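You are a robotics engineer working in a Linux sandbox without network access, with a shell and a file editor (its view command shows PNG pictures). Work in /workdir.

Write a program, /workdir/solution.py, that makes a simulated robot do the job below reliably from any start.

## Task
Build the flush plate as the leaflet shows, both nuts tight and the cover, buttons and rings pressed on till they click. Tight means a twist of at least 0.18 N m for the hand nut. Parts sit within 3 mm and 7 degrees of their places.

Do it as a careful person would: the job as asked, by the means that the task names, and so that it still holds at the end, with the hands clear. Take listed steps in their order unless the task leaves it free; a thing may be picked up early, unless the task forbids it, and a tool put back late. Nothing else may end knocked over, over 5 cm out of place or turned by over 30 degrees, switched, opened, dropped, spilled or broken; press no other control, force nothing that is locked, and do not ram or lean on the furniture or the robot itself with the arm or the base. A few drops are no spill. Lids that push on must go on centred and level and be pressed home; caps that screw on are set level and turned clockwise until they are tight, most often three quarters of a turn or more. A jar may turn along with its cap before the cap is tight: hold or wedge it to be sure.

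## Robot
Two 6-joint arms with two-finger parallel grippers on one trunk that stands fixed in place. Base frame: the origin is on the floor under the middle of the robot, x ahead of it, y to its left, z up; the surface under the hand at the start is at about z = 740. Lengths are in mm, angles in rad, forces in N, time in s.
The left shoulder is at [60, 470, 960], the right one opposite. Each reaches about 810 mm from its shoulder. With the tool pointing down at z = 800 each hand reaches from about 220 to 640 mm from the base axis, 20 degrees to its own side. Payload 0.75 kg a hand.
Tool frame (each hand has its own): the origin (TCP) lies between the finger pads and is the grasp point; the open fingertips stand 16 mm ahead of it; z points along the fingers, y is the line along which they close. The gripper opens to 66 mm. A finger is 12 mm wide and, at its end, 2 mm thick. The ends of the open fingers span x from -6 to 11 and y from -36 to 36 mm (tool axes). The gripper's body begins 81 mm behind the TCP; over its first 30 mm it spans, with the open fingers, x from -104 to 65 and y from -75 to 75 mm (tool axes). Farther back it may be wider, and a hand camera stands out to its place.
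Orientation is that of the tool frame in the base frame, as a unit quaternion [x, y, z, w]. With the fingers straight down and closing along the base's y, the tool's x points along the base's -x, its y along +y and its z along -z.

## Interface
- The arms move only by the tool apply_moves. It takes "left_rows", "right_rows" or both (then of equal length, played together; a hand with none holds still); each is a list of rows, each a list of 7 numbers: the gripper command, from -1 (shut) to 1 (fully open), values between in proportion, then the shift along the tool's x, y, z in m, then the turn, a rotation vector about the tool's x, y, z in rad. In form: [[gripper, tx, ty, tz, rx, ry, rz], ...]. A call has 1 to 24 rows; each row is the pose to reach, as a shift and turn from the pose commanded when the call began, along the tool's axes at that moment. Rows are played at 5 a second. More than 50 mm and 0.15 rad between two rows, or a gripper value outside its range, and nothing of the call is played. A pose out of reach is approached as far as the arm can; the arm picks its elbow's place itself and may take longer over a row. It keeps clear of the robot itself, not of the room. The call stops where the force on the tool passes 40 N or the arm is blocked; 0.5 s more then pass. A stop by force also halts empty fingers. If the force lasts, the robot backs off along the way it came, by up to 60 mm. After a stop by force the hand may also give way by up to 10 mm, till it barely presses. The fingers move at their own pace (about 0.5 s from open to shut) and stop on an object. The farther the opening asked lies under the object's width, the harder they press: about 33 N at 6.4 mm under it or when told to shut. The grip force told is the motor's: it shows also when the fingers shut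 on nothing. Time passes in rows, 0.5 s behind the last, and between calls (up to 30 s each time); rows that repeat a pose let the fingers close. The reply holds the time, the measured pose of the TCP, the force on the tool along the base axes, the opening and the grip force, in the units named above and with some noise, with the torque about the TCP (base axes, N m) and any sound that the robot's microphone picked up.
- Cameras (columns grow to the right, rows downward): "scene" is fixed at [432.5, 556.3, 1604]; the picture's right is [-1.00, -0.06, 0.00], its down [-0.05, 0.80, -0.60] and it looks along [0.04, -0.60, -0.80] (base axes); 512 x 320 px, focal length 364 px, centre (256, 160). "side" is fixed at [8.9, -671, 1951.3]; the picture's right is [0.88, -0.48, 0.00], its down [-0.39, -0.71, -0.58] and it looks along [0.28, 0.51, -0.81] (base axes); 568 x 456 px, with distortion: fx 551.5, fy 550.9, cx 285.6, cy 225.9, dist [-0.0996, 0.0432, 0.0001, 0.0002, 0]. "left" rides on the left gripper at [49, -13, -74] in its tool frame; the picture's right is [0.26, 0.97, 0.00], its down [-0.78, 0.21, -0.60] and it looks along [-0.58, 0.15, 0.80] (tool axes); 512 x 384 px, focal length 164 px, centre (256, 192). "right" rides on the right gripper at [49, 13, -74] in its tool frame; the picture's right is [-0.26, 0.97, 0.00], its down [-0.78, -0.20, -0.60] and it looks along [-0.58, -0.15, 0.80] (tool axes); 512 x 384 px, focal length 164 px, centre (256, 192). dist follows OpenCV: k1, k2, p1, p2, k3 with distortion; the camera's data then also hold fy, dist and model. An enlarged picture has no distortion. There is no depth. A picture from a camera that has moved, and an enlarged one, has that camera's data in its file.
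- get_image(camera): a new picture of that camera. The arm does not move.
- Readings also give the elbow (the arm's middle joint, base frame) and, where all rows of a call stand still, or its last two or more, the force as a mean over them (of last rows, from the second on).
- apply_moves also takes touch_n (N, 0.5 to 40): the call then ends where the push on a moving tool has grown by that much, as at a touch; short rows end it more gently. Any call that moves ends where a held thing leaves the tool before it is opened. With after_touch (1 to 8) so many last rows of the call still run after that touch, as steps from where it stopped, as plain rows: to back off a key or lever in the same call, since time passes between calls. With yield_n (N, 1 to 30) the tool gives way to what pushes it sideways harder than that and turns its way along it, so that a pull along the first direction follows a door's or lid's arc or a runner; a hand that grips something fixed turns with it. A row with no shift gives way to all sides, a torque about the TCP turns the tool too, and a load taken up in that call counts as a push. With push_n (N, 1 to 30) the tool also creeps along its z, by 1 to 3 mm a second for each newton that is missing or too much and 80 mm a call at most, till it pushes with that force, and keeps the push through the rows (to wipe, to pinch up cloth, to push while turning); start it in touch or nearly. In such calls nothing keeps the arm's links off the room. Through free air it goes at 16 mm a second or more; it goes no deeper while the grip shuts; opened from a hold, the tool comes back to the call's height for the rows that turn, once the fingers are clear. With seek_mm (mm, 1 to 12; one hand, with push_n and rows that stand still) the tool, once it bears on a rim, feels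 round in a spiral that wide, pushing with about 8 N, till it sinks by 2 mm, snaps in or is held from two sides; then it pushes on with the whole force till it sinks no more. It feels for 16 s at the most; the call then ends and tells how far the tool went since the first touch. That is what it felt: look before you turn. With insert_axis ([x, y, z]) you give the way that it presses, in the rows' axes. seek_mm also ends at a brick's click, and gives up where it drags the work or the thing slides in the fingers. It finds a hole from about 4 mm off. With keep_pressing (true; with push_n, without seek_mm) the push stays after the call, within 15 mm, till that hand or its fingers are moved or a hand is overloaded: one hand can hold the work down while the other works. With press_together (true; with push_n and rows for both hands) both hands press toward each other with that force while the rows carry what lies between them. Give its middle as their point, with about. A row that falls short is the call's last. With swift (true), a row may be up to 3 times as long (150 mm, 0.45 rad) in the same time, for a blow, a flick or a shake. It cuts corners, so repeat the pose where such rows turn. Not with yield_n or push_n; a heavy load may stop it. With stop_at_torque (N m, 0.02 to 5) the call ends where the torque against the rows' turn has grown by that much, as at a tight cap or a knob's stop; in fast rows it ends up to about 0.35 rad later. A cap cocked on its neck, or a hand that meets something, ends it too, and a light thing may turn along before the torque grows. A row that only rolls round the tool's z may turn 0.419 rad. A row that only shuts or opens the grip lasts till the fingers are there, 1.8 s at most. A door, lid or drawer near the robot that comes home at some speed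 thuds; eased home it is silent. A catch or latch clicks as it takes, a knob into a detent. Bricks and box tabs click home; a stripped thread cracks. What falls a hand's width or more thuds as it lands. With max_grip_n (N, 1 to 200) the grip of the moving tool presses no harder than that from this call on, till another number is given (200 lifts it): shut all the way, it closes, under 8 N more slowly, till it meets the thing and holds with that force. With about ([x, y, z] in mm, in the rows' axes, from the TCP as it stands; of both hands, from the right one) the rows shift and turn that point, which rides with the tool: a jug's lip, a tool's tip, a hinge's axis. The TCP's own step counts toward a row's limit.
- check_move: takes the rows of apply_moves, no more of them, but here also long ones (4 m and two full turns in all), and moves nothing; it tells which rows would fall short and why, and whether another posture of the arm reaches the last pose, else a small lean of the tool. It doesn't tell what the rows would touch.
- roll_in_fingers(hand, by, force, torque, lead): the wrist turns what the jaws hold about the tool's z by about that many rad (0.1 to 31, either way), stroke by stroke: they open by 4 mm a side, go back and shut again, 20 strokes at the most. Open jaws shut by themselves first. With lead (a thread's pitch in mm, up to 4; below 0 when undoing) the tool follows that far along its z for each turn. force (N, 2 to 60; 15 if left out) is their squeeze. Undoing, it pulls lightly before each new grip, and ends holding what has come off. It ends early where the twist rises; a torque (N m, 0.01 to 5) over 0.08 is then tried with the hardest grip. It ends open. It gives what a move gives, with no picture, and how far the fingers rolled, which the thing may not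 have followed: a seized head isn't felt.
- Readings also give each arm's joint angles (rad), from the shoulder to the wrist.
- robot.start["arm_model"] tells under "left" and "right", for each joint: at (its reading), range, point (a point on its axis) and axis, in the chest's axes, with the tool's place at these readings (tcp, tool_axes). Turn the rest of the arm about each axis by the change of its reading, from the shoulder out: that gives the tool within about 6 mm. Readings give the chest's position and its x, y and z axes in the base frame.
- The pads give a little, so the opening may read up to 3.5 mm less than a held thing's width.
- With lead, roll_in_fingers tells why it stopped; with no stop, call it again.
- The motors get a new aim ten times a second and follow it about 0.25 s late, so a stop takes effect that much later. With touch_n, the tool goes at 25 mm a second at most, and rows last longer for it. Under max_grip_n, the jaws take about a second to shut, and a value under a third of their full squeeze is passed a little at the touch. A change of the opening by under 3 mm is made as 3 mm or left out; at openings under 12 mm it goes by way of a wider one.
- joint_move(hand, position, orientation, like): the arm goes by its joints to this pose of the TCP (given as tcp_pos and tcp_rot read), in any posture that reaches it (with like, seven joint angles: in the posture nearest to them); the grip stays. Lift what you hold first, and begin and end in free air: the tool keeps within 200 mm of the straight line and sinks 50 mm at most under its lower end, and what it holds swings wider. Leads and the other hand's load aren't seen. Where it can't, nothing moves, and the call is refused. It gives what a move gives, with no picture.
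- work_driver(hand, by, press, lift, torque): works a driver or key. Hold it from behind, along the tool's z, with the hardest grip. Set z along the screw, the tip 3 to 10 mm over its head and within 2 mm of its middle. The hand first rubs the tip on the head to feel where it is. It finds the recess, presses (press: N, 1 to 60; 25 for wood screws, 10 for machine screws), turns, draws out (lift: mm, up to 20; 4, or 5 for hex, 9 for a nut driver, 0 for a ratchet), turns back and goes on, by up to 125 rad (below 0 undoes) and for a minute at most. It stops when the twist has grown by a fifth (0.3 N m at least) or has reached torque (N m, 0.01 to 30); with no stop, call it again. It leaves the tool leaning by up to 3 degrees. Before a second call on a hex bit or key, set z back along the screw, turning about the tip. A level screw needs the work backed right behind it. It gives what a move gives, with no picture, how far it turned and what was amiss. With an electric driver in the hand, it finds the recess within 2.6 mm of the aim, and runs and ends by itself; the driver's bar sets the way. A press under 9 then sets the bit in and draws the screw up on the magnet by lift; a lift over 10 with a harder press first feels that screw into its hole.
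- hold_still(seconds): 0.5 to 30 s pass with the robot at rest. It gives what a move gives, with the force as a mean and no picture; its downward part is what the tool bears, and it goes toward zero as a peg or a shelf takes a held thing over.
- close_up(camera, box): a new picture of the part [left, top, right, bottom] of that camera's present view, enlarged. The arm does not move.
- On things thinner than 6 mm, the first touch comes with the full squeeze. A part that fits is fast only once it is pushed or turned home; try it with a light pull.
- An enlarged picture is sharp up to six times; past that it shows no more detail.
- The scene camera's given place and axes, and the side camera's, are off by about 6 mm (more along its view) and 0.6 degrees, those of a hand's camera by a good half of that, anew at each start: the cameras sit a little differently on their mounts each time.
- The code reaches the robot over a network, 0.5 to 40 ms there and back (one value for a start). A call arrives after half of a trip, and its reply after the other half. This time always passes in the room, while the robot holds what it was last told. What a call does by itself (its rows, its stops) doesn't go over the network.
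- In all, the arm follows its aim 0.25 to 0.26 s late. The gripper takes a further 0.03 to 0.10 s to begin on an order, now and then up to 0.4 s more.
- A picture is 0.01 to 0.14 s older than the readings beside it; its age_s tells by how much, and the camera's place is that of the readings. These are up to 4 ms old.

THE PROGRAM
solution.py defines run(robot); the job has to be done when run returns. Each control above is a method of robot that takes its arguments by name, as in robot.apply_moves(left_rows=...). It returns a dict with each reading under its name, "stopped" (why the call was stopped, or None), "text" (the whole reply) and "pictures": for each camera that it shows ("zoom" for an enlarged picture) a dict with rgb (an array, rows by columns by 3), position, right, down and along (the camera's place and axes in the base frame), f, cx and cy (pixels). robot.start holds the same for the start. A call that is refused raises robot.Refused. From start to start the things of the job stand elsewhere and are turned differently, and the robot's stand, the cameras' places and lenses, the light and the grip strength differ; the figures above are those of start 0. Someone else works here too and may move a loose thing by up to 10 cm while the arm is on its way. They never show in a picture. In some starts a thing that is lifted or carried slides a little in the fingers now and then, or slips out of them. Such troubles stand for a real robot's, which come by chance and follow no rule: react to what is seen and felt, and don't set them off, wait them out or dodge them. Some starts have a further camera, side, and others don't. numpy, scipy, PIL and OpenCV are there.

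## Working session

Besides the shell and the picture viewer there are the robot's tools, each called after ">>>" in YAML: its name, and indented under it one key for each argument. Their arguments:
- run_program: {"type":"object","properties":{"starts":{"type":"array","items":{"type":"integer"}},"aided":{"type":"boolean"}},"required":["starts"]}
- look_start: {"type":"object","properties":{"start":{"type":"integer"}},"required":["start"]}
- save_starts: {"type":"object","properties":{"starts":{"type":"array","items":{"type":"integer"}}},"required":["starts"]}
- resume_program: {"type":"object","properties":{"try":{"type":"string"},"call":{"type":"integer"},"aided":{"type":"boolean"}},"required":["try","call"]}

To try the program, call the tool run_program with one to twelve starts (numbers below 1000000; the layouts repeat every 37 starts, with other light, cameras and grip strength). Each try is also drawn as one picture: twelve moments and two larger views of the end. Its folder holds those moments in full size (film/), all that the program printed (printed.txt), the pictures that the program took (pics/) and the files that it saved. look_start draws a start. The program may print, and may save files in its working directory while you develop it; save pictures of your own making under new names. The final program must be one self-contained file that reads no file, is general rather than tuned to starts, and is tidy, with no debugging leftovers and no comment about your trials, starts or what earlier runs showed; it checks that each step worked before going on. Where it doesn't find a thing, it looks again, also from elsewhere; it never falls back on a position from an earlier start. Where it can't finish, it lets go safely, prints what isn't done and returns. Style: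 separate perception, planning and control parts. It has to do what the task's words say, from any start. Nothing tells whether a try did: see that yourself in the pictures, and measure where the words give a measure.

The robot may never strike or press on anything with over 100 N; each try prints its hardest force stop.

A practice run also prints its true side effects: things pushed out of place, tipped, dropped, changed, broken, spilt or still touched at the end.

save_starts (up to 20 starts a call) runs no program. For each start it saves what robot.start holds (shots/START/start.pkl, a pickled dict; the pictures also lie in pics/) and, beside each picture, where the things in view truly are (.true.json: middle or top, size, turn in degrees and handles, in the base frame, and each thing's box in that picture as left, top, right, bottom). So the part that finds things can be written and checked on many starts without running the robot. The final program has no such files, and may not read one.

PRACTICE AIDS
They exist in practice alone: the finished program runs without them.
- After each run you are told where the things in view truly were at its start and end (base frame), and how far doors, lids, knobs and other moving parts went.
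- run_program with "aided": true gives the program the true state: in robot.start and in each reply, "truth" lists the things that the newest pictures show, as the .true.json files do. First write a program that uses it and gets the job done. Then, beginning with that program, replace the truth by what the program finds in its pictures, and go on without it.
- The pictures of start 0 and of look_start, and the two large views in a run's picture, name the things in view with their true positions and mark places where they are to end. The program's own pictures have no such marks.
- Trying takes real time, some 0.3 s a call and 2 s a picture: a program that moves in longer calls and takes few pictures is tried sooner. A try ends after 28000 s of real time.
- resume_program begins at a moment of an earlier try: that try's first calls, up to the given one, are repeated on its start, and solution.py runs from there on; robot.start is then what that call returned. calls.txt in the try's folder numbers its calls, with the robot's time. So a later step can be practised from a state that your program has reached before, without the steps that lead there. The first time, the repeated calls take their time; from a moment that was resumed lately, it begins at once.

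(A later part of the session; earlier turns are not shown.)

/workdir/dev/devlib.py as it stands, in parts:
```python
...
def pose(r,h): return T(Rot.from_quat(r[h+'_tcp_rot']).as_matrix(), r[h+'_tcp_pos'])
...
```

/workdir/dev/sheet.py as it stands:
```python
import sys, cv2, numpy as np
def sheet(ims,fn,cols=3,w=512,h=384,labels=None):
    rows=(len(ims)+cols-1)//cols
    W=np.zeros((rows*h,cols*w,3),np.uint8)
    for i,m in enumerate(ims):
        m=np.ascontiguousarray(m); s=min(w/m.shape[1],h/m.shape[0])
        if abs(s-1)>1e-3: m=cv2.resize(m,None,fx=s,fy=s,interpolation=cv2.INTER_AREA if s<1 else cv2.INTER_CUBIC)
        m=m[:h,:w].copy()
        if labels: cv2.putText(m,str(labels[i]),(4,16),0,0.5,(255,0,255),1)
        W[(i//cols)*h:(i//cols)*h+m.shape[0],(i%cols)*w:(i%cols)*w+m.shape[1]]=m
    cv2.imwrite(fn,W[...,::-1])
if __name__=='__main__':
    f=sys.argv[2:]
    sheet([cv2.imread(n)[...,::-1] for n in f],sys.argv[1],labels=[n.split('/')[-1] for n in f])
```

View /tmp/a.png

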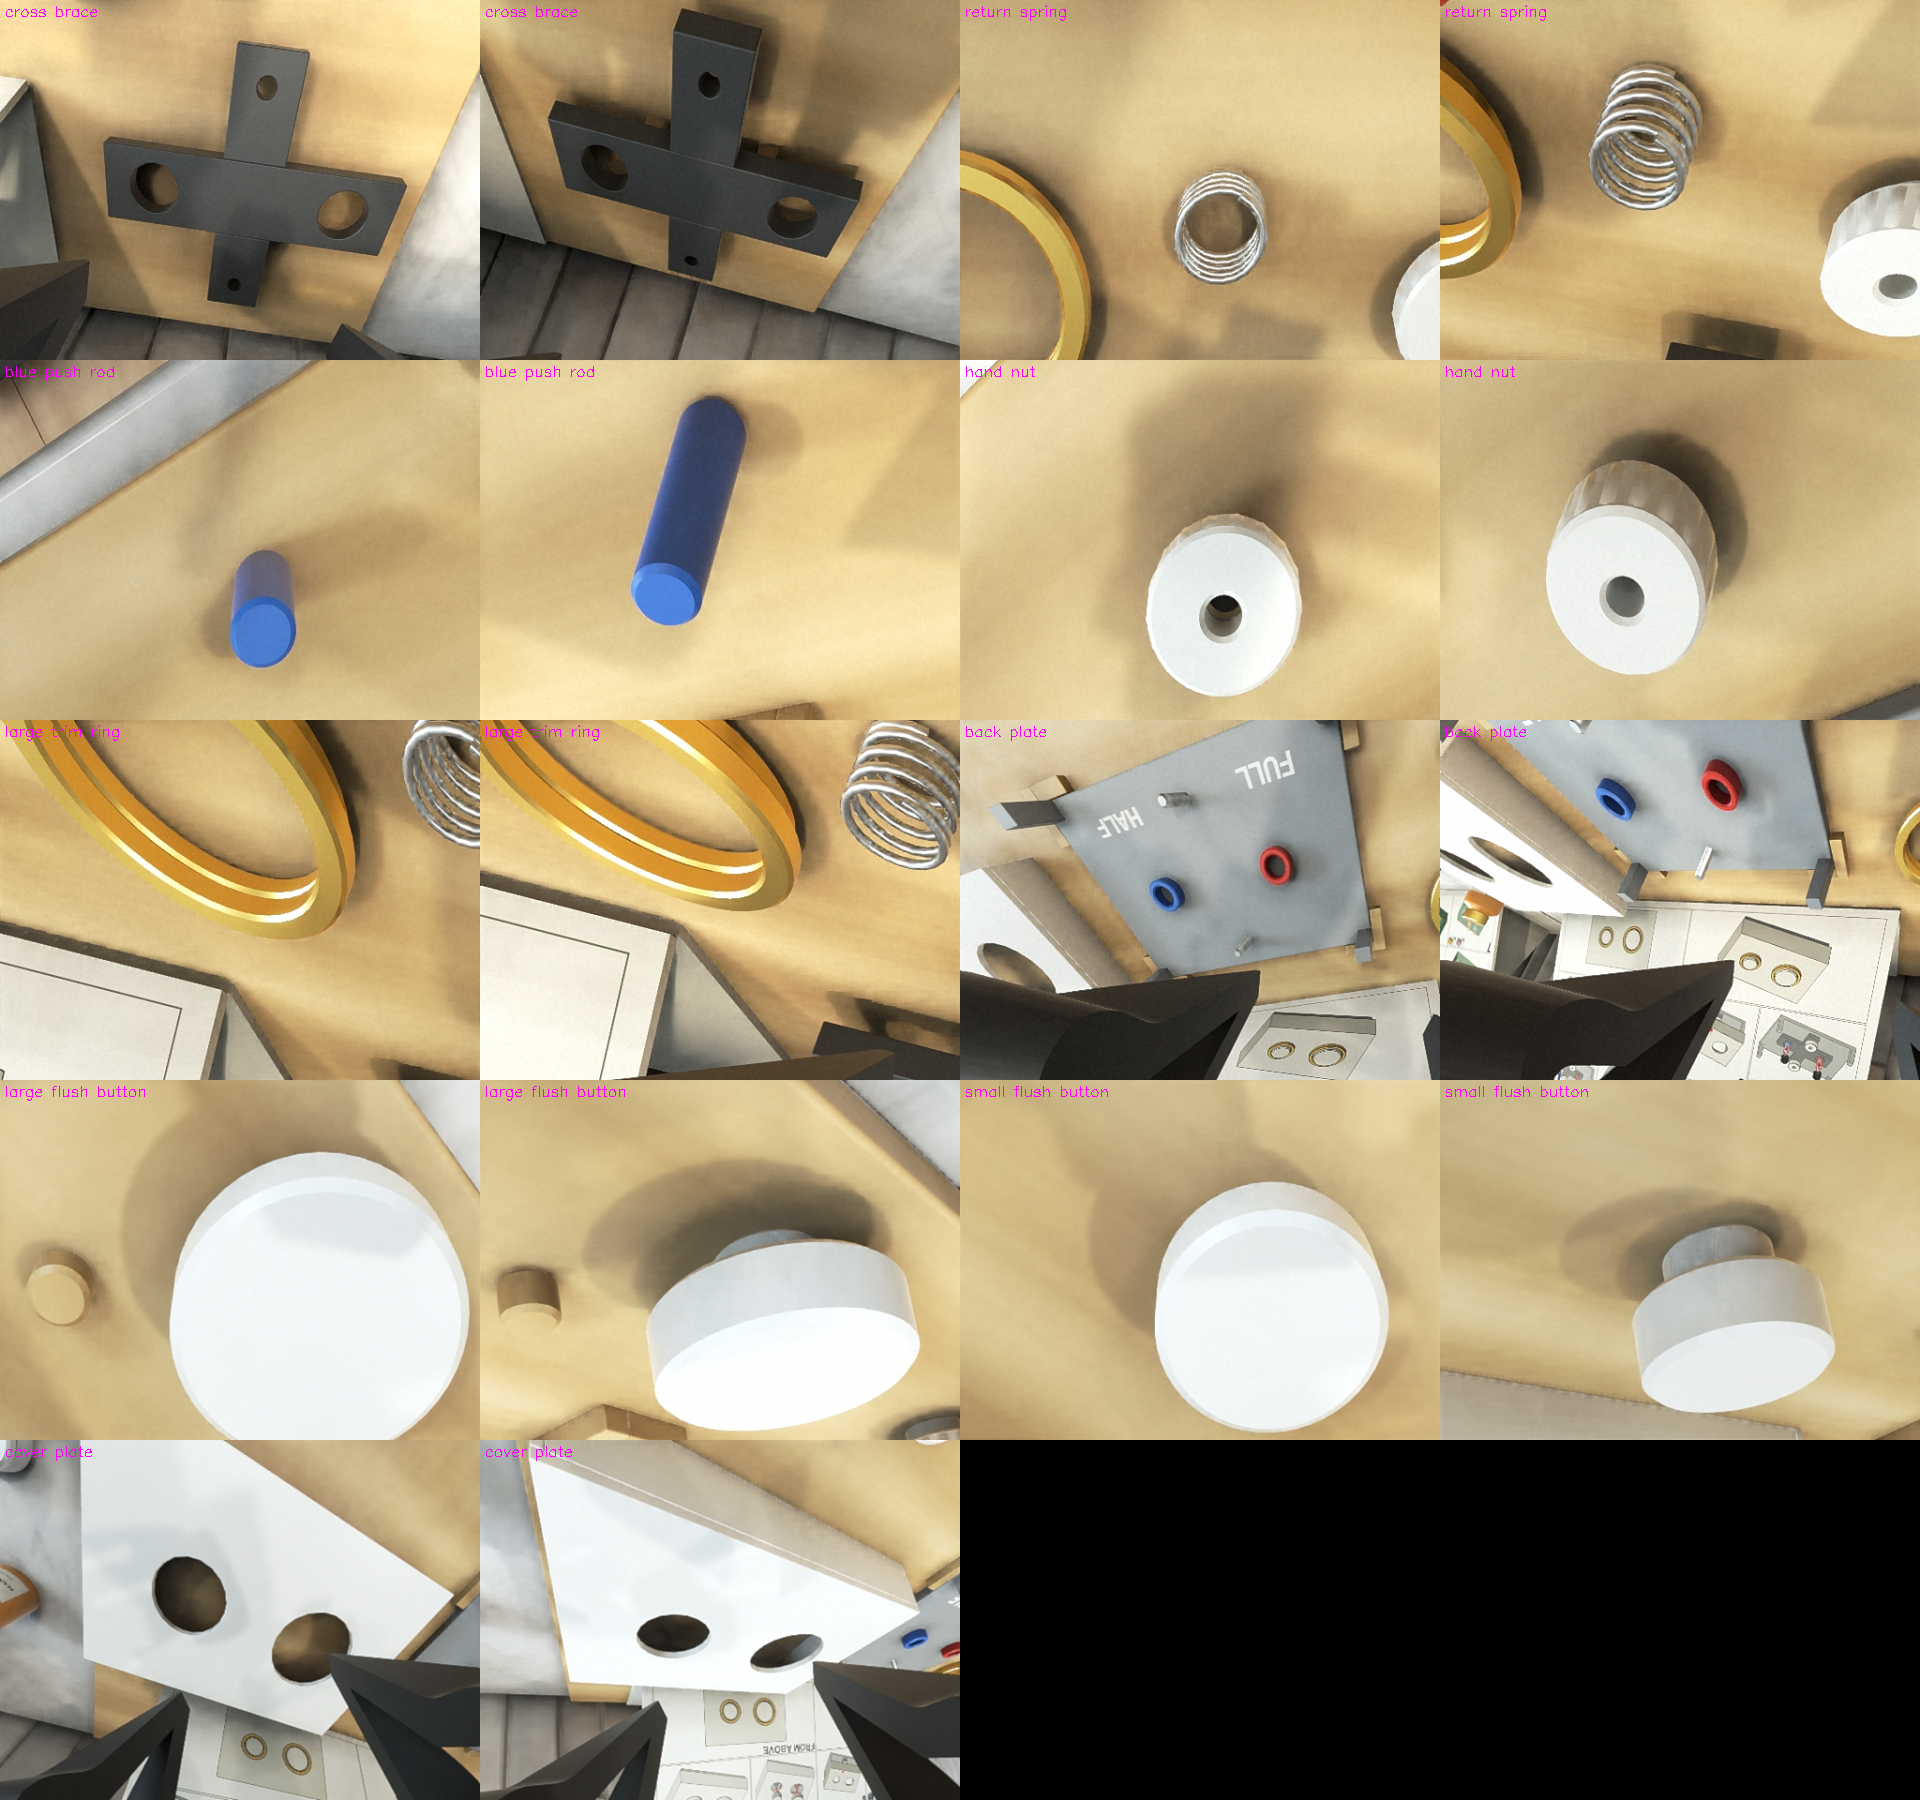

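```bash
cd /workdir; head -40 runs/006_start2/calls.txt | cut -c1-150 | tail -22; python3 - <<'EOF'
import sys,pickle; sys.path.insert(0,'/workdir/dev')
from sheet import *
L=pickle.load(open('/workdir/runs/006_start2/log.pkl','rb'))
for k,kw,r,t in L[1:]:
    if r['stopped']: print(t, r['text'][:700])
Z=[list(r['pictures'].values())[0]['rgb'] for k,kw,r,t in L[1:] if k in('close_up','get_image') and t[0]=='fing']
g=lambda im: (255*(im/255.)**0.55).astype('uint8')
sheet([g(Z[i]) for i in (0,1,6,7,10,11,12,13)],'/tmp/a.png',cols=2,w=768,h=576-140)
EOF
```

```text
19 13.3 s apply_moves
20 14.3 s apply_moves
21 14.3 s get_image
22 14.4 s close_up
23 15.3 s apply_moves
24 17.1 s apply_moves
25 18.2 s apply_moves
26 18.3 s get_image
27 18.3 s close_up
28 19.4 s apply_moves
29 21.2 s apply_moves
30 22.5 s apply_moves
31 22.5 s get_image
32 22.6 s close_up
33 23.5 s apply_moves
34 25.4 s apply_moves
35 27.5 s apply_moves
36 27.5 s get_image
37 27.6 s close_up
38 29.5 s apply_moves
39 31.4 s apply_moves
40 32.7 s apply_moves
('cross brace', 'left', array([[-9.38407552e-01,  3.15081783e-01,  1.41826430e-01,
         5.57000000e+02],
       [ 3.11543755e-01,  9.49064523e-01, -4.70852333e-02,
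         3.05000000e+02],
       [-1.49438132e-01,  0.00000000e+00, -9.88771078e-01,
         8.44000000e+02],
       [ 0.00000000e+00,  0.00000000e+00,  0.00000000e+00,
         1.00000000e+00]])) clock: 14.3
left_tcp_pos: [551.0, 297.6, 881.6]
left_tcp_rot: [0.129, 0.988, -0.019, 0.079]
left_force: [-8.7, 1.9, 1.6]
left_ft_torque: [-0.25, -1.68, 0.25]
left_finger_gap: 65.9
left_grip_force: 0.1
left_joint angles: [0.335, 0.548, 0.0, 1.384, 0.005, 1.047, 0.073]
left_elbow: [256.0, 402.0, 1185.0]
right_tcp_pos: [339.9, -91.4, 1032.2]
right_tcp_rot: [-0.002, 1.0, -0.008, -0.006]
right_force: [0.0, 0.4, -0.6]
right_ft_torque: [0.09, 0.03, 0.01]
right_finger_gap: 65.9
right_grip_force: 0.1
right_joint angles: [0.934, 0.415, 0.0, 1.084, 0.0, 1.663, 0.929]
right_elbow: [163.9, -329.0, 1209.9]
left joints allow a turn about the tool's z of: [2.967, -2.967]
chest position: [-0.3, 0.1, 960.0]
c
```

View /tmp/a.png

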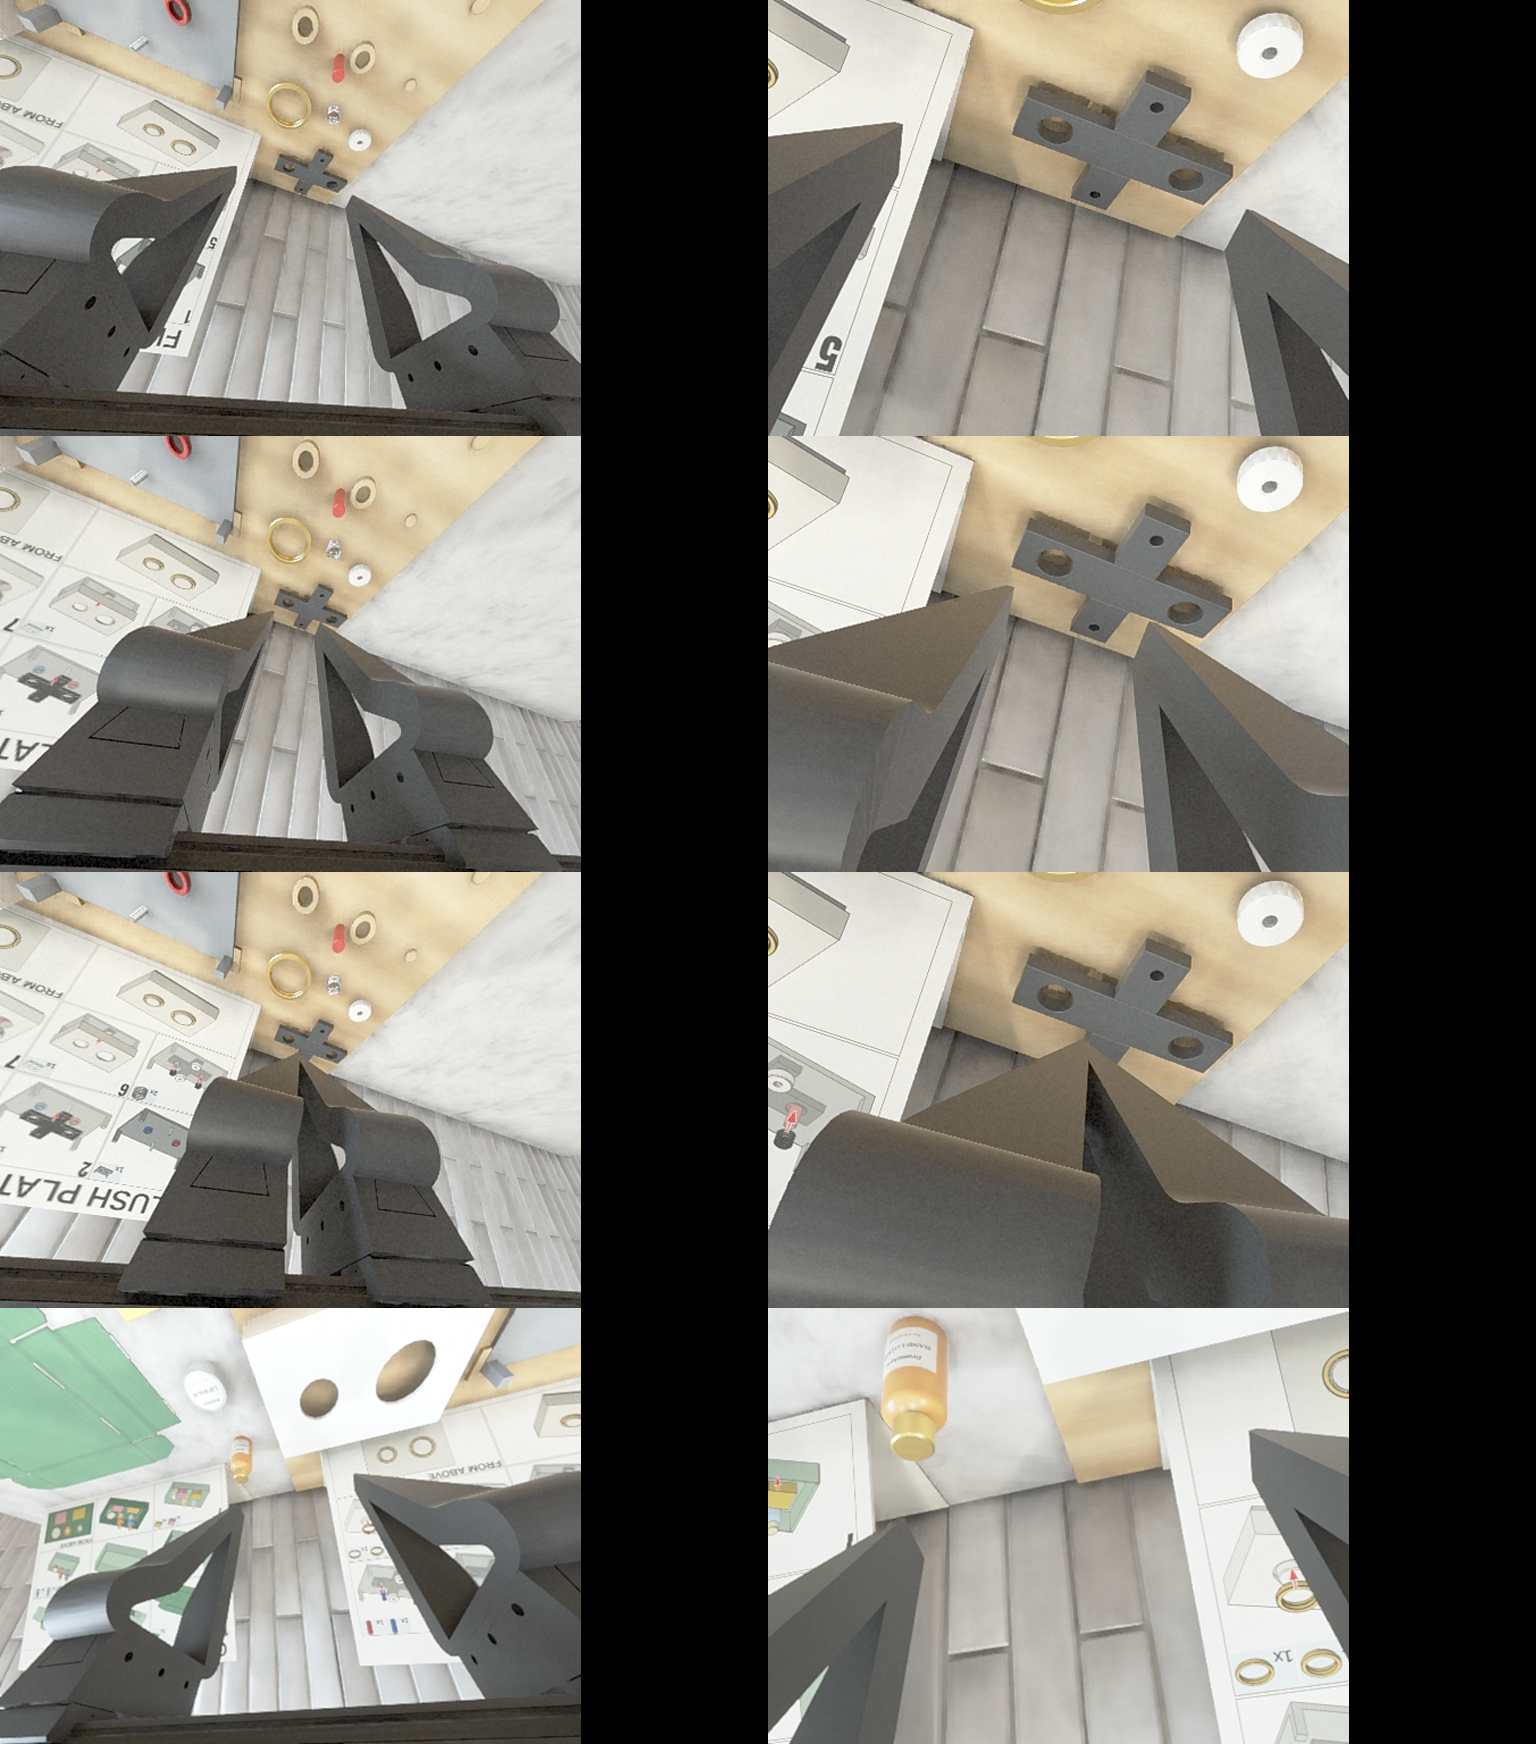

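```bash
cd /workdir
cat > dev/vis.py <<'EOF'
import numpy as np, cv2
from scipy.spatial.transform import Rotation
from scipy.ndimage import gaussian_filter1d

X, Y, Z = np.eye(3)

def turn(v):
    return cv2.Rodrigues(np.asarray(v, float))[0]
def turn_of(R):
    return Rotation.from_matrix(R).as_rotvec()
def frame(p=(0, 0, 0), R=np.eye(3)):
    M = np.eye(4); M[:3, :3] = R; M[:3, 3] = p
    return M
def inv(M):
    return frame(-M[:3, :3].T @ M[:3, 3], M[:3, :3].T)
def put(M, p):
    return np.asarray(p, float) @ M[:3, :3].T + M[:3, 3]
def unit(v):
    v = np.asarray(v, float)
    return v / np.maximum(np.linalg.norm(v, axis=-1, keepdims=True), 1e-12)
def nudge(M, d, c):
    """M shifted by d[:3] and turned by d[3:] about the point c."""
    R = turn(d[3:])
    return frame(R @ (M[:3, 3] - c) + c + d[:3], R @ M[:3, :3])

class Shape:
    def __init__(s):
        s.rows = []; s.walls = []; s.solids = []; s.names = []
    def _add(s, P, T, A, B, step, crease, name):
        n = len(P); o = np.ones((n, 1))
        s.names.append(name)
        s.rows.append(np.hstack([P, T * o, A * o, B * o, step * o, crease * o, np.arange(n)[:, None], (len(s.names) - 1) * o]))
    def line(s, p, q, a, b, crease=1.0, name='', n=None):
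        p, q = np.array(p, float), np.array(q, float); L = np.linalg.norm(q - p)
        n = n or max(3, int(round(L / 4)) * 4)
        s._add(p + (q - p) * ((np.arange(n) + .5) / n)[:, None], (q - p) / L, unit(a), unit(b), L / n, crease, name)
    def box(s, lo, hi, edges='tsb', crease=1.0, holes=(), name='', n=None):
        (x0, y0, z0), (x1, y1, z1) = lo, hi
        c = [(x0, y0), (x1, y0), (x1, y1), (x0, y1)]; out = [-Y, X, Y, -X]
        for i in range(4):
            p, q = c[i], c[(i + 1) % 4]
            if 't' in edges: s.line((*p, z1), (*q, z1), out[i], Z, crease, name + '.t', n)
            if 'b' in edges: s.line((*p, z0), (*q, z0), out[i], -Z, crease, name + '.b', n)
            if 's' in edges: s.line((*q, z0), (*q, z1), out[i], out[(i + 1) % 4], crease, name + '.s', n)
        N = np.vstack([np.eye(3), -np.eye(3)])
        s.solids.append(('hull', (N, np.r_[hi, -np.array(lo)]), holes))
    def lathe(s, at, profile, crease=0.5, name='', n=None):
        """profile: (r, z) points, with the material to the left on the way."""
        p = np.array(profile, float); d = unit(np.diff(p, axis=0)); nr = np.c_[d[:, 1], -d[:, 0]]
        for i in range(1, len(p) - 1):
            m = n or int(max(32, 2 ** np.ceil(np.log2(8 * p[i, 0]))))
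            a = np.arange(m) * 2 * np.pi / m; e = np.c_[np.cos(a), np.sin(a), 0 * a]
            s._add(e * p[i, 0] + [*at, p[i, 1]], np.cross(Z, e), e * nr[i - 1, 0] + Z * nr[i - 1, 1], e * nr[i, 0] + Z * nr[i, 1], 2 * np.pi * p[i, 0] / m, crease, name + str(i))
        for i in range(len(d)):
            if nr[i, 0] > .98 and p[i + 1, 1] - p[i, 1] > 2:
                s.names.append(name + 'w%d' % i)
                s.walls.append((*at, p[i, 0], p[i, 1], p[i + 1, 1], len(s.names) - 1))
    def tube(s, at, r_in, r_out, z0, z1):
        s.solids.append(('drum', (*at, r_out, z0, z1), [(*at, r_in)] if r_in else []))
    def samples(s, eye):
        rows = list(s.rows)
        for x, y, r, z0, z1, k in s.walls:
            d = eye[:2] - (x, y); L = np.linalg.norm(d)
            if L < 1.2 * r: continue
            for sg in (-1, 1):
                a = np.arctan2(d[1], d[0]) + sg * np.arccos(r / L); e = np.array([np.cos(a), np.sin(a), 0])
                n = 16; z = z0 + (z1 - z0) * (np.arange(n) + .5) / n; o = np.ones((n, 1)); v = unit([*d, 0])
                rows.append(np.hstack([(e * r + [x, y, 0]) + z[:, None] * Z, Z * o, (e + .2 * v) * o, (e - .2 * v) * o, (z1 - z0) / n * o, o, np.arange(n)[:, None], k * o]))
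        return np.vstack(rows) if rows else np.zeros((0, 16))
    def first_hit(s, o, D, depth=0.0):
        """distance along the unit rays D from o to the first solid that they go through for more than depth"""
        best = np.full(len(D), np.inf)
        def drum(x, y, r):
            ox, oy = o[0] - x, o[1] - y
            a = D[:, 0] ** 2 + D[:, 1] ** 2 + 1e-12; b = ox * D[:, 0] + oy * D[:, 1]
            w = b * b - a * (ox * ox + oy * oy - r * r); h = np.sqrt(np.maximum(w, 0))
            return np.where(w > 0, (-b - h) / a, np.inf), np.where(w > 0, (-b + h) / a, -np.inf)
        for kind, g, holes in s.solids:
            if kind == 'hull':
                N, c = g; den = D @ N.T; den[np.abs(den) < 1e-9] = 1e-9; t = (c - N @ o) / den
                t0 = np.where(den < 0, t, -np.inf).max(1); t1 = np.where(den > 0, t, np.inf).min(1)
            else:
                t0, t1 = drum(*g[:3]); dz = np.where(np.abs(D[:, 2]) < 1e-9, 1e-9, D[:, 2])
                a, b = (g[3] - o[2]) / dz, (g[4] - o[2]) / dz
                t0 = np.maximum(t0, np.minimum(a, b)); t1 = np.minimum(t1, np.maximum(a, b))
            for hole in holes:
                h0, h1 = drum(*hole)
                t0 = np.where((h0 <= t0 + depth) & (h1 > t0), h1, t0)
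            best = np.where((t1 > t0 + depth) & (t0 > 0), np.minimum(best, t0), best)
        return best

class Body:
    def __init__(s, shape, pose, use=True):
        s.shape, s.pose, s.use = shape, pose, use

class Picture:
    def __init__(s, d):
        s.rgb = d['rgb']; s.f = d['f']; s.c = np.array([d['cx'], d['cy']], float) - 0.5
        u, _, vt = np.linalg.svd(np.array([d['right'], d['down'], d['along']]).T)
        s.told = frame(d['position'], u @ vt); s.pose = s.told.copy()
        s.size = np.array(s.rgb.shape[1::-1])
        s.img = np.log(s.rgb.astype(np.float32) + 24)
        s._maps = {}
    def project(s, P):
        q = put(inv(s.pose), P); z = np.maximum(q[..., 2:], 1e-3)
        return q[..., :2] / z * s.f + s.c, q[..., 2]
    def ray(s, uv):
        uv = np.asarray(uv, float)
        return unit(np.concatenate([(uv - s.c) / s.f, np.ones(uv.shape[:-1] + (1,))], -1) @ s.pose[:3, :3].T)
    def on_plane(s, uv, z):
        d = s.ray(uv); o = s.pose[:3, 3]
        return o + d * ((z - o[2]) / d[..., 2:])
    def edge_maps(s, blur):
        if blur not in s._maps:
            g = cv2.GaussianBlur(s.img, (0, 0), max(0.8, blur / 3))
            gx = cv2.Sobel(g, cv2.CV_32F, 1, 0) / 8; gy = cv2.Sobel(g, cv2.CV_32F, 0, 1) / 8
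            xx, yy, xy = (gx * gx).sum(2), (gy * gy).sum(2), (gx * gy).sum(2)
            t = xx + yy + (0.06 / max(0.8, blur / 3)) ** 2
            s._maps[blur] = cv2.GaussianBlur(np.dstack([(xx - yy) / t, 2 * xy / t]), (0, 0), blur * .7)
        return s._maps[blur]

def outline(pic, body, bodies, gap=5.0, creases=True, margin=3):
    """visible edge samples of a body in a picture"""
    eye = put(inv(body.pose), pic.pose[:3, 3]); S = body.shape.samples(eye)
    v = unit(eye - S[:, :3]); a, b = (v * S[:, 6:9]).sum(1), (v * S[:, 9:12]).sum(1)
    w = np.where((a > 0) & (b > 0), S[:, 13] * creases, 1.0 * ((a > 0) | (b > 0)))
    P = put(body.pose, S[:, :3]); uv, z = pic.project(P)
    t = (pic.project(P + 0.01 * S[:, 3:6] @ body.pose[:3, :3].T)[0] - uv) * 100; L = np.linalg.norm(t, axis=1) + 1e-9
    every = 2 ** np.clip(np.round(np.log2(gap / (L * S[:, 12]))), 0, 8)
    ok = (w > 0) & (z > 15) & (uv > margin).all(1) & (uv < pic.size - 1 - margin).all(1) & (S[:, 14] % every == every // 2) & (L > .25 * pic.f / np.maximum(z, 1))
    idx = np.nonzero(ok)[0]
    o = pic.pose[:3, 3]; n = np.c_[t[idx, 1], -t[idx, 0]] / L[idx, None]
    D = P[idx] - o; dist = np.linalg.norm(D, axis=1); D = D / dist[:, None]; free = np.ones(len(idx), bool)
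    for other in bodies:
        Mi = inv(other.pose); oo = put(Mi, o)
        free &= other.shape.first_hit(oo, D @ Mi[:3, :3].T, 1.2 if other is body else 0) > dist - 1.5
    idx = idx[free]
    return dict(local=S[idx, :3], P=P[idx], uv=uv[idx], n=n[free], w=w[idx], id=S[idx, 15].astype(int), idx=idx)

def motion(pic, P, c):
    """image motion (N,2,6) of points P per shift and turn about c"""
    R = pic.pose[:3, :3]; q = (P - pic.pose[:3, 3]) @ R
    G = pic.f / q[:, 2, None, None] * (R.T[None, :2] - (q[:, :2] / q[:, 2:])[:, :, None] * R.T[None, 2:])
    return np.concatenate([G, np.cross((P - c)[:, None], G)], 2)

def find_edges(pic, uv, n, reach):
    """offset along n of the best edge near each sample, and its strength"""
    k = int(np.ceil(2 * (reach + 3))); off = np.arange(-k, k + 1) * 0.5
    t = np.c_[-n[:, 1], n[:, 0]]; prof = 0
    for a in (-2, -1, 0, 1, 2):
        p = (uv + a * t)[:, None] + off[None, :, None] * n[:, None]
        prof = prof + cv2.remap(pic.val, p[..., 0].astype('f4'), p[..., 1].astype('f4'), cv2.INTER_LINEAR, borderMode=cv2.BORDER_REPLICATE) / 5
    g = np.linalg.norm(gaussian_filter1d(prof, 1.4, axis=1, order=1), axis=2) * 2
    g = g / (gaussian_filter1d(prof.mean(2), 3, axis=1) * 0 + prof.mean((1, 2))[:, None] + 30)
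    peak = np.zeros_like(g, bool); peak[:, 1:-1] = (g[:, 1:-1] >= g[:, :-2]) & (g[:, 1:-1] > g[:, 2:])
    sc = np.where(peak & (np.abs(off) <= reach), np.sqrt(g) * np.exp(-(off / reach) ** 2 * .7), 0)
    i = np.clip(sc.argmax(1), 1, len(off) - 2); r = np.arange(len(uv))
    a, b, c = g[r, i - 1], g[r, i], g[r, i + 1]
    return off[i] + 0.25 * (a - c) / np.minimum(a - 2 * b + c, -1e-9) * (sc[r, i] > 0), b * (sc[r, i] > 0)
Picture.val = property(lambda s: s.__dict__.setdefault('_val', s.rgb.astype(np.float32)) if '_val' not in s.__dict__ else s._val)

def sweep(pic, E, J, L, blurs=(6, 4, 3, 2, 1.5), count=1200, seed=0):
    """coarse search of the step d = L @ u that lays the samples on edges"""
    rng = np.random.default_rng(seed); A = (J @ L).astype('f4'); k = L.shape[1]
    n = E['n']; wn = (np.c_[n[:, 0] ** 2 - n[:, 1] ** 2, 2 * n[:, 0] * n[:, 1]] * E['w'][:, None] / E['w'].sum()).astype('f4')
    mean, spread = np.zeros(k), np.eye(k); keep = np.zeros((1, k))
    for blur in blurs:
        u = np.vstack([keep, mean + rng.standard_normal((count, k)) @ spread.T]).astype('f4')
        x = E['uv'][:, 0].astype('f4') + u @ A[:, 0].T; y = E['uv'][:, 1].astype('f4') + u @ A[:, 1].T
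        m = cv2.remap(pic.edge_maps(blur), x, y, cv2.INTER_LINEAR)
        sc = m.reshape(len(u), -1) @ wn.ravel()
        sc = sc - 0.004 * sc.max() * (u ** 2).sum(1)
        keep = u[np.argsort(-sc)[:30]]
        mean = keep[:10].mean(0); spread = np.linalg.cholesky(np.cov(keep.T) * 1.2 + 1e-4 * np.eye(k))
    return L @ keep[0], float(sc.max())

def draw(pic, bodies, scale=2, gap=4):
    im = cv2.resize(pic.rgb, None, fx=scale, fy=scale, interpolation=cv2.INTER_CUBIC)
    for b in bodies:
        if not b.use: continue
        E = outline(pic, b, bodies, gap)
        for p, w in zip(E['uv'], E['w']):
            cv2.circle(im, tuple(int(round(x * 16)) for x in ((p + .5) * scale - .5)), 14, (0, 255, 0) if w > .9 else (255, 0, 255), -1, cv2.LINE_AA, 4)
    return im

def locate(pic, bodies, sig_p, sig_r, reaches=(5, 3, 2, 1.5, 1.5), coarse=True):
    """fit the camera's pose (dev version)"""
    c = pic.pose[:3, 3].copy(); L = np.diag([sig_p] * 3 + [sig_r] * 3); tot = np.zeros(6)
    def allE(**kw):
        Es = [outline(pic, b, bodies, **kw) for b in bodies if b.use]
        return {k: np.concatenate([e[k] for e in Es]) for k in Es[0]}
    if coarse:
        for f in (1, .4):
            E = allE(gap=7)
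            d, sc = sweep(pic, E, -motion(pic, E['P'], c), L * f, blurs=(6, 4, 3, 2, 1.5) if f == 1 else (3, 2, 1.5)); pic.pose = nudge(pic.pose, d, c); tot += d
    for reach in reaches:
        E = allE(gap=4); off, g = find_edges(pic, E['uv'], E['n'], reach)
        J = -np.einsum('ni,nij->nj', E['n'], motion(pic, E['P'], c)); w0 = E['w'] * g ** 2 / (g ** 2 + .04 ** 2); d = np.zeros(6)
        Pi = np.linalg.inv(L @ L.T)
        for _ in range(6):
            r = off - J @ d; w = w0 / (1 + (r / (reach / 4)) ** 2) ** 2
            H = J.T @ (J * w[:, None]) + Pi; d = np.linalg.solve(H, J.T @ (w * off) - Pi @ tot)
        pic.pose = nudge(pic.pose, d, c); tot += d
    return dict(n=len(r), inl=float(((np.abs(r) < .6) * w0).sum() / E['w'].sum()), H=H, rms=np.sqrt((w * r * r).sum() / w.sum()))
EOF
cat > /tmp/t1.py <<'EOF'
import sys,pickle; sys.path.insert(0,'/workdir/dev')
from vis import *; from sheet import sheet
np.set_printoptions(precision=2,suppress=True,linewidth=200)
# ortho views of the plate from the fixed scene camera zoom, for first guesses
L=pickle.load(open('/workdir/runs/005_start0/log.pkl','rb'))
import json
from PIL import Image
d=json.load(open('/workdir/runs/002_start0/pics/003_zoom.json')); d['rgb']=np.array(Image.open('/workdir/runs/002_start0/pics/003_zoom.png').convert('RGB')); p=Picture(d)
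for n,uv,z in [('red',(308,318),763),('blue',(320,174),763),('st1',(225,218),779),('st2',(405,229),779),('p1',(175,369),790),('p2',(427,383),790),('p3',(213,60),790),('p4',(442,72),790),('st1b',(225,255),754),('st2b',(404,263),754)]:
    print(n,p.on_plane(np.array(uv)/1.5,z)-[472,-35,749])
def plate(G):
    s=Shape()
    s.box((-61,-94,0),(61,94,G['t']),'t',name='plate')
    for a in (-1,1):
        for b in (-1,1):
            x=sorted([a*G['px0'],a*G['px1']]); y=sorted([b*G['py0'],b*G['py1']])
            s.box((x[0],y[0],G['t']),(x[1],y[1],41),'ts',name='post')
        s.lathe((0,a*G['sy']),[(G['sr']+5,G['t']),(G['sr'],G['t']),(G['sr'],G['sz']-1),(G['sr']-1,G['sz']),(G['si']+1,G['sz']),(G['si'],G['sz']-1),(G['si'],G['t'])],name='sock')
        s.tube((0,a*G['sy']),G['si'],G['sr'],G['t'],G['sz'])
        s.lathe((a*G['ux'],0),[(3,G['t']),(3,G['uz']),(0,G['uz'])],name='stud'); s.tube((a*G['ux'],0),0,3,G['t'],G['uz'])
    return s
G=dict(t=6,px0=51,px1=61,py0=84,py1=94,sy=42,sr=10.5,si=6.5,sz=14,ux=42,uz=30)
B=[Body(plate(G),frame((472,-35,749)))]
ims=[]
locate(p,B,5,.01); ims.append(draw(p,B))
P=[Picture(list(r['pictures'].values())[0]) for k,kw,r,t in L[1:] if k=='get_image']
for p in P[:3]:
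    print(locate(p,B,5,.05)['inl'], p.pose[:3,3]-p.told[:3,3], np.degrees(turn_of(p.pose[:3,:3]@p.told[:3,:3].T))); ims.append(draw(p,B))
sheet(ims,'/tmp/a.png',cols=2,w=1024,h=560 if 0 else 768)
im=cv2.imread('/tmp/a.png'); cv2.imwrite('/tmp/a.png',np.vstack([im[:560],im[768:768+440]]))
EOF
python3 /tmp/t1.py
```

```text
red [ 5.87 37.1  14.  ]
blue [  5.9  -46.35  14.  ]
st1 [47.6  -5.62 30.  ]
st2 [-36.58  -4.68  30.  ]
p1 [60.71 85.3  41.  ]
p2 [-49.77  85.41  41.  ]
p3 [ 61.11 -92.14  41.  ]
p4 [-50.47 -91.68  41.  ]
st1b [48.22 -2.03  5.  ]
st2b [-36.87  -2.86   5.  ]
0.5313608728005567 [8.07 5.73 1.52] [2.05 2.48 0.37]
0.6418041915357405 [ 2.14  3.05 -0.91] [1.27 0.23 0.09]
0.5248391471031401 [ 5.08  6.6  -0.94] [ 1.32  1.35 -0.17]
```

View /tmp/a.png

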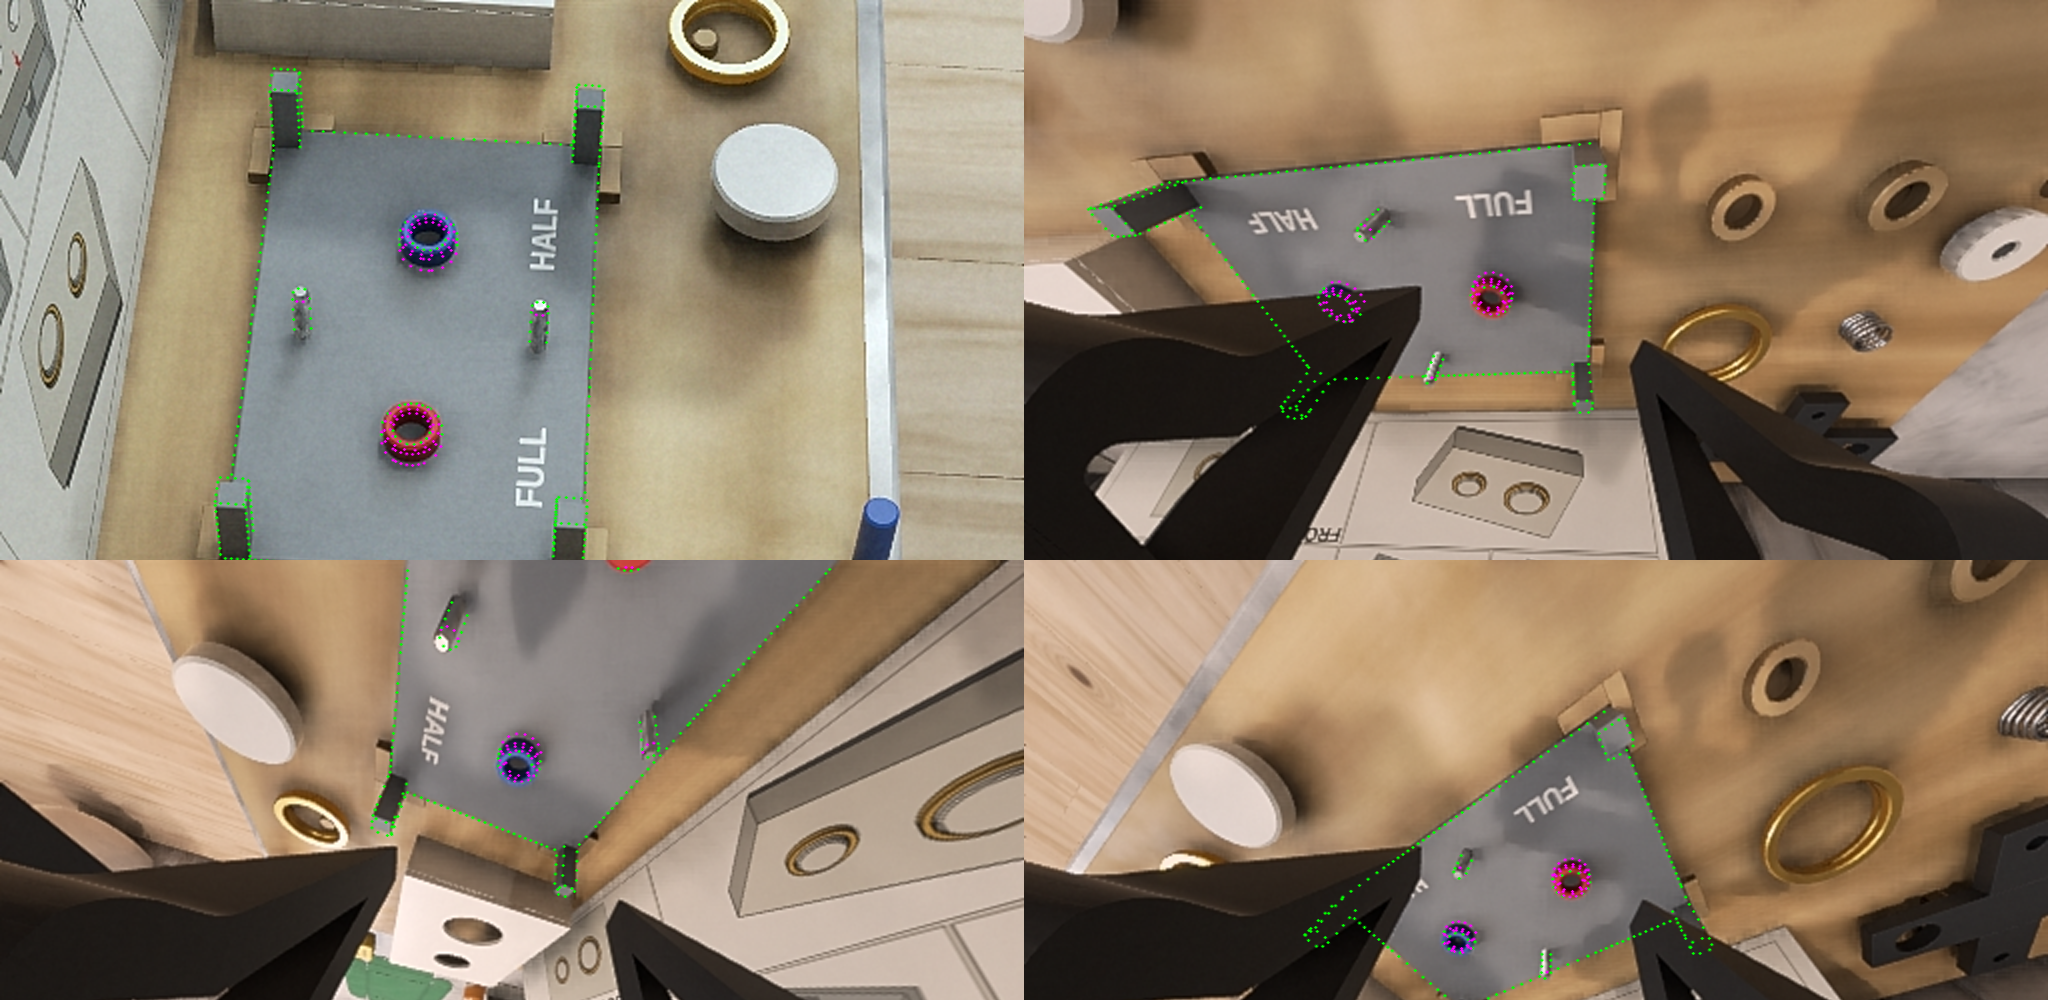

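```bash
cd /workdir; cat >> dev/vis.py <<'EOF'

def bundle(make, G, free, pics, groups=None, reach=2, iters=3, sig=(5,.05), verbose=True, gsig=3.0):
    """dev: fit shape parameters and camera poses. make(G,k)->bodies for picture k; pictures in one group share their correction"""
    groups = groups or list(range(len(pics))); ng = max(groups) + 1; m = len(free); G0 = dict(G)
    tot = np.zeros((ng, 6)); cs = {}
    for p, g in zip(pics, groups): cs.setdefault(g, p.pose[:3, 3].copy())
    for it in range(iters):
        rows = []; cache = {}
        def mk(G, k, key):
            kk = (key, getattr(pics[k], 'key', 0))
            if kk not in cache: cache[kk] = make(G, k)
            return cache[kk]
        for k, p in enumerate(pics):
            B = mk(G, k, None)
            for bi, b in enumerate(B):
                if not b.use: continue
                E = outline(p, b, B, gap=4)
                if not len(E['uv']): continue
                off, g = find_edges(p, E['uv'], E['n'], reach)
                J = np.zeros((len(off), m + 6 * ng))
                Jm = np.einsum('ni,nij->nj', E['n'], motion(p, E['P'], cs[groups[k]]))
                J[:, m + 6 * groups[k]:m + 6 * groups[k] + 6] = -Jm
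                for j, f in enumerate(free):
                    G2 = dict(G); G2[f] += 1e-4; b2 = mk(G2, k, f)[bi]
                    S2 = b2.shape.samples(put(inv(b2.pose), p.pose[:3, 3]))
                    J[:, j] = (Jm[:, :3] * (put(b2.pose, S2[E['idx'], :3]) - E['P'])).sum(1) * 1e4
                rows.append((J, off, E['w'] * g ** 2 / (g ** 2 + .04 ** 2)))
        J, off, w0 = [np.concatenate(x) for x in zip(*rows)]; d = np.zeros(J.shape[1])
        Pi = np.r_[[1 / gsig ** 2] * m, np.tile([1 / sig[0] ** 2] * 3 + [1 / sig[1] ** 2] * 3, ng)]
        cur = np.r_[[G[f] - G0[f] for f in free], tot.ravel()]
        for _ in range(6):
            r = off - J @ d; w = w0 / (1 + (r / (reach / 3)) ** 2) ** 2
            H = J.T @ (J * w[:, None]) + np.diag(Pi); d = np.linalg.solve(H, J.T @ (w * off) - Pi * cur)
        for j, f in enumerate(free): G[f] += d[j]
        dd = d[m:].reshape(-1, 6); tot += dd
        for p, g in zip(pics, groups): p.pose = nudge(p.pose, dd[g], cs[g])
    sd = np.sqrt(np.diag(np.linalg.inv(H)))
    if verbose: print('rms %.2f inl %.2f' % (np.sqrt((w * r * r).sum() / w.sum()), (w0 * (abs(r) < .6)).sum() / w0.sum()), ' '.join('%s=%.2f(%.2f)' % (f, G[f], s) for f, s in zip(free, sd)))
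    return G
EOF
cat > /tmp/t2.py <<'EOF'
import sys,pickle; sys.path.insert(0,'/workdir/dev')
from vis import *; from sheet import sheet
from devlib import pose
from scipy.spatial import ConvexHull
np.set_printoptions(precision=2,suppress=True,linewidth=200)
def hull(P):
    e=np.unique(np.round(ConvexHull(P).equations,6),axis=0); return ('hull',(e[:,:3],-e[:,3]),())
def fingers(G,gap):
    s=Shape(); Lz=40
    for sg in (-1,1):
        f=lambda x,y,z:np.array([x,sg*(gap/2+G['pad']+y),z])
        t=[f(G['x1'],0,16),f(G['x1'],G['th'],16),f(G['x0'],G['th'],16),f(G['x0'],0,16)]
        b=[f(G['X1'],0,16-Lz),f(G['X1'],G['TH'],16-Lz),f(G['X0'],G['TH'],16-Lz),f(G['X0'],0,16-Lz)]
        c=np.mean(t+b,0); N=[]
        for i in range(4):
            n=unit(np.cross(t[(i+1)%4]-t[i],b[i]-t[i])); N.append(n*np.sign(n@(t[i]-c)))
        for i in range(4):
            s.line(t[i],t[(i+1)%4],N[i],Z,.3,n=8); s.line(t[i],b[i],N[i-1],N[i],.3,n=64)
        s.solids.append(hull(np.array(t+b)))
    return s
L=pickle.load(open('/workdir/runs/006_start2/log.pkl','rb'))
pics=[];gr=[]
for k,kw,r,t in L[1:]:
    if k=='apply_moves': last=r
    if k in('close_up','get_image') and t[0]=='fing':
        p=Picture(list(r['pictures'].values())[0]); h=t[1]
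        p.pose=inv(pose(last,h))@p.told; p.gap=last[h+'_finger_gap']; p.key=p.gap; p.h=h; pics.append(p); gr.append(int(h=='right'))
for g in (0,1):
    M=[p.pose for p,x in zip(pics,gr) if x==g]; m=frame(np.mean([a[:3,3] for a in M],0),Rotation.from_matrix([a[:3,:3] for a in M]).mean().as_matrix()); print(np.array2string(m,precision=4))
    for p,x in zip(pics,gr):
        if x==g: p.pose=m.copy(); p.nom=m.copy()
print([p.gap for p in pics[::2]])
p=pics[0]; p.pose=nudge(p.pose,np.array([-1,-3,0,0,0,0.]),np.zeros(3))
for uv in [(351,196),(346,209),(432,283),(376,362),(361,226),(468,290),(497,305)]:
    d=p.ray(np.array(uv)/1.1348); o=p.pose[:3,3]; print(uv,o+d*(33-o[1])/d[1])
p.pose=p.nom.copy()
G=dict(pad=0,x1=6,x0=-6,th=2,X1=19,X0=-9,TH=14)
make=lambda G,k:[Body(fingers(G,pics[k].gap),np.eye(4))]
for g in (0,1):
    k=gr.index(g); locate(pics[k],make(G,k),3,.005)
    for p,x in zip(pics,gr):
        if x==g: p.pose=pics[k].pose.copy()
for reach in (12,6,3,2): G=bundle(make,G,['x1','x0','th','X1','X0','TH','pad'],pics,gr,reach=reach,sig=(3,.003))
for g in (0,1):
    p=pics[gr.index(g)]; print(p.pose[:3,3]-p.nom[:3,3],np.degrees(turn_of(p.pose[:3,:3]@p.nom[:3,:3].T)))
gm=lambda im: (255*(im/255.)**0.6).astype('uint8')
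sheet([gm(draw(pics[k],make(G,k),scale=1)) for k in (0,1,7,12,13,19)],'/tmp/a.png',cols=3)
EOF
python3 /tmp/t2.py
```

```text
[[  0.2553  -0.7754  -0.5775  49.0014]
 [  0.9669   0.2053   0.1517 -13.5196]
 [  0.0009  -0.5972   0.8021 -74.3211]
 [  0.       0.       0.       1.    ]]
[[ -0.257   -0.7753  -0.5769  48.7577]
 [  0.9664  -0.2059  -0.1537  12.5798]
 [  0.0004  -0.5971   0.8022 -73.9197]
 [  0.       0.       0.       1.    ]]
[65.9, 52.9, 40.0, 25.9, 13.0, 0.0, 65.9, 52.9, 40.0, 25.9, 13.0, 0.0]
(351, 196) [ 2.89 33.   22.59]
(346, 209) [-5.28 33.   20.43]
(432, 283) [ 14.18  33.   -43.78]
(376, 362) [-21.4   33.   -52.15]
(361, 226) [-0.26 33.   -1.91]
(468, 290) [ 20.74  33.   -49.88]
(497, 305) [ 23.33  33.   -54.76]
rms 1.00 inl 0.62 x1=8.26(1.24) x0=-5.91(1.23) th=-0.60(0.17) X1=17.02(1.23) X0=-11.94(1.23) TH=15.03(0.21) pad=2.11(0.03)
rms 0.62 inl 0.65 x1=8.22(1.23) x0=-6.50(1.23) th=-0.75(0.11) X1=16.91(1.23) X0=-12.47(1.23) TH=14.93(0.19) pad=2.64(0.03)
rms 0.36 inl 0.72 x1=8.61(1.23) x0=-7.17(1.24) th=-0.67(0.13) X1=17.14(1.23) X0=-12.94(1.23) TH=15.49(0.21) pad=2.94(0.03)
rms 0.26 inl 0.75 x1=8.75(1.23) x0=-7.12(1.24) th=-0.79(0.19) X1=17.13(1.23) X0=-13.13(1.23) TH=15.79(0.19) pad=2.99(0.03)
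[ 3.17 -0.93 -5.4 ] [ 0.45 -0.04  0.16]
[ 4.36 -2.06 -5.9 ] [-0.35  0.03  0.29]
```

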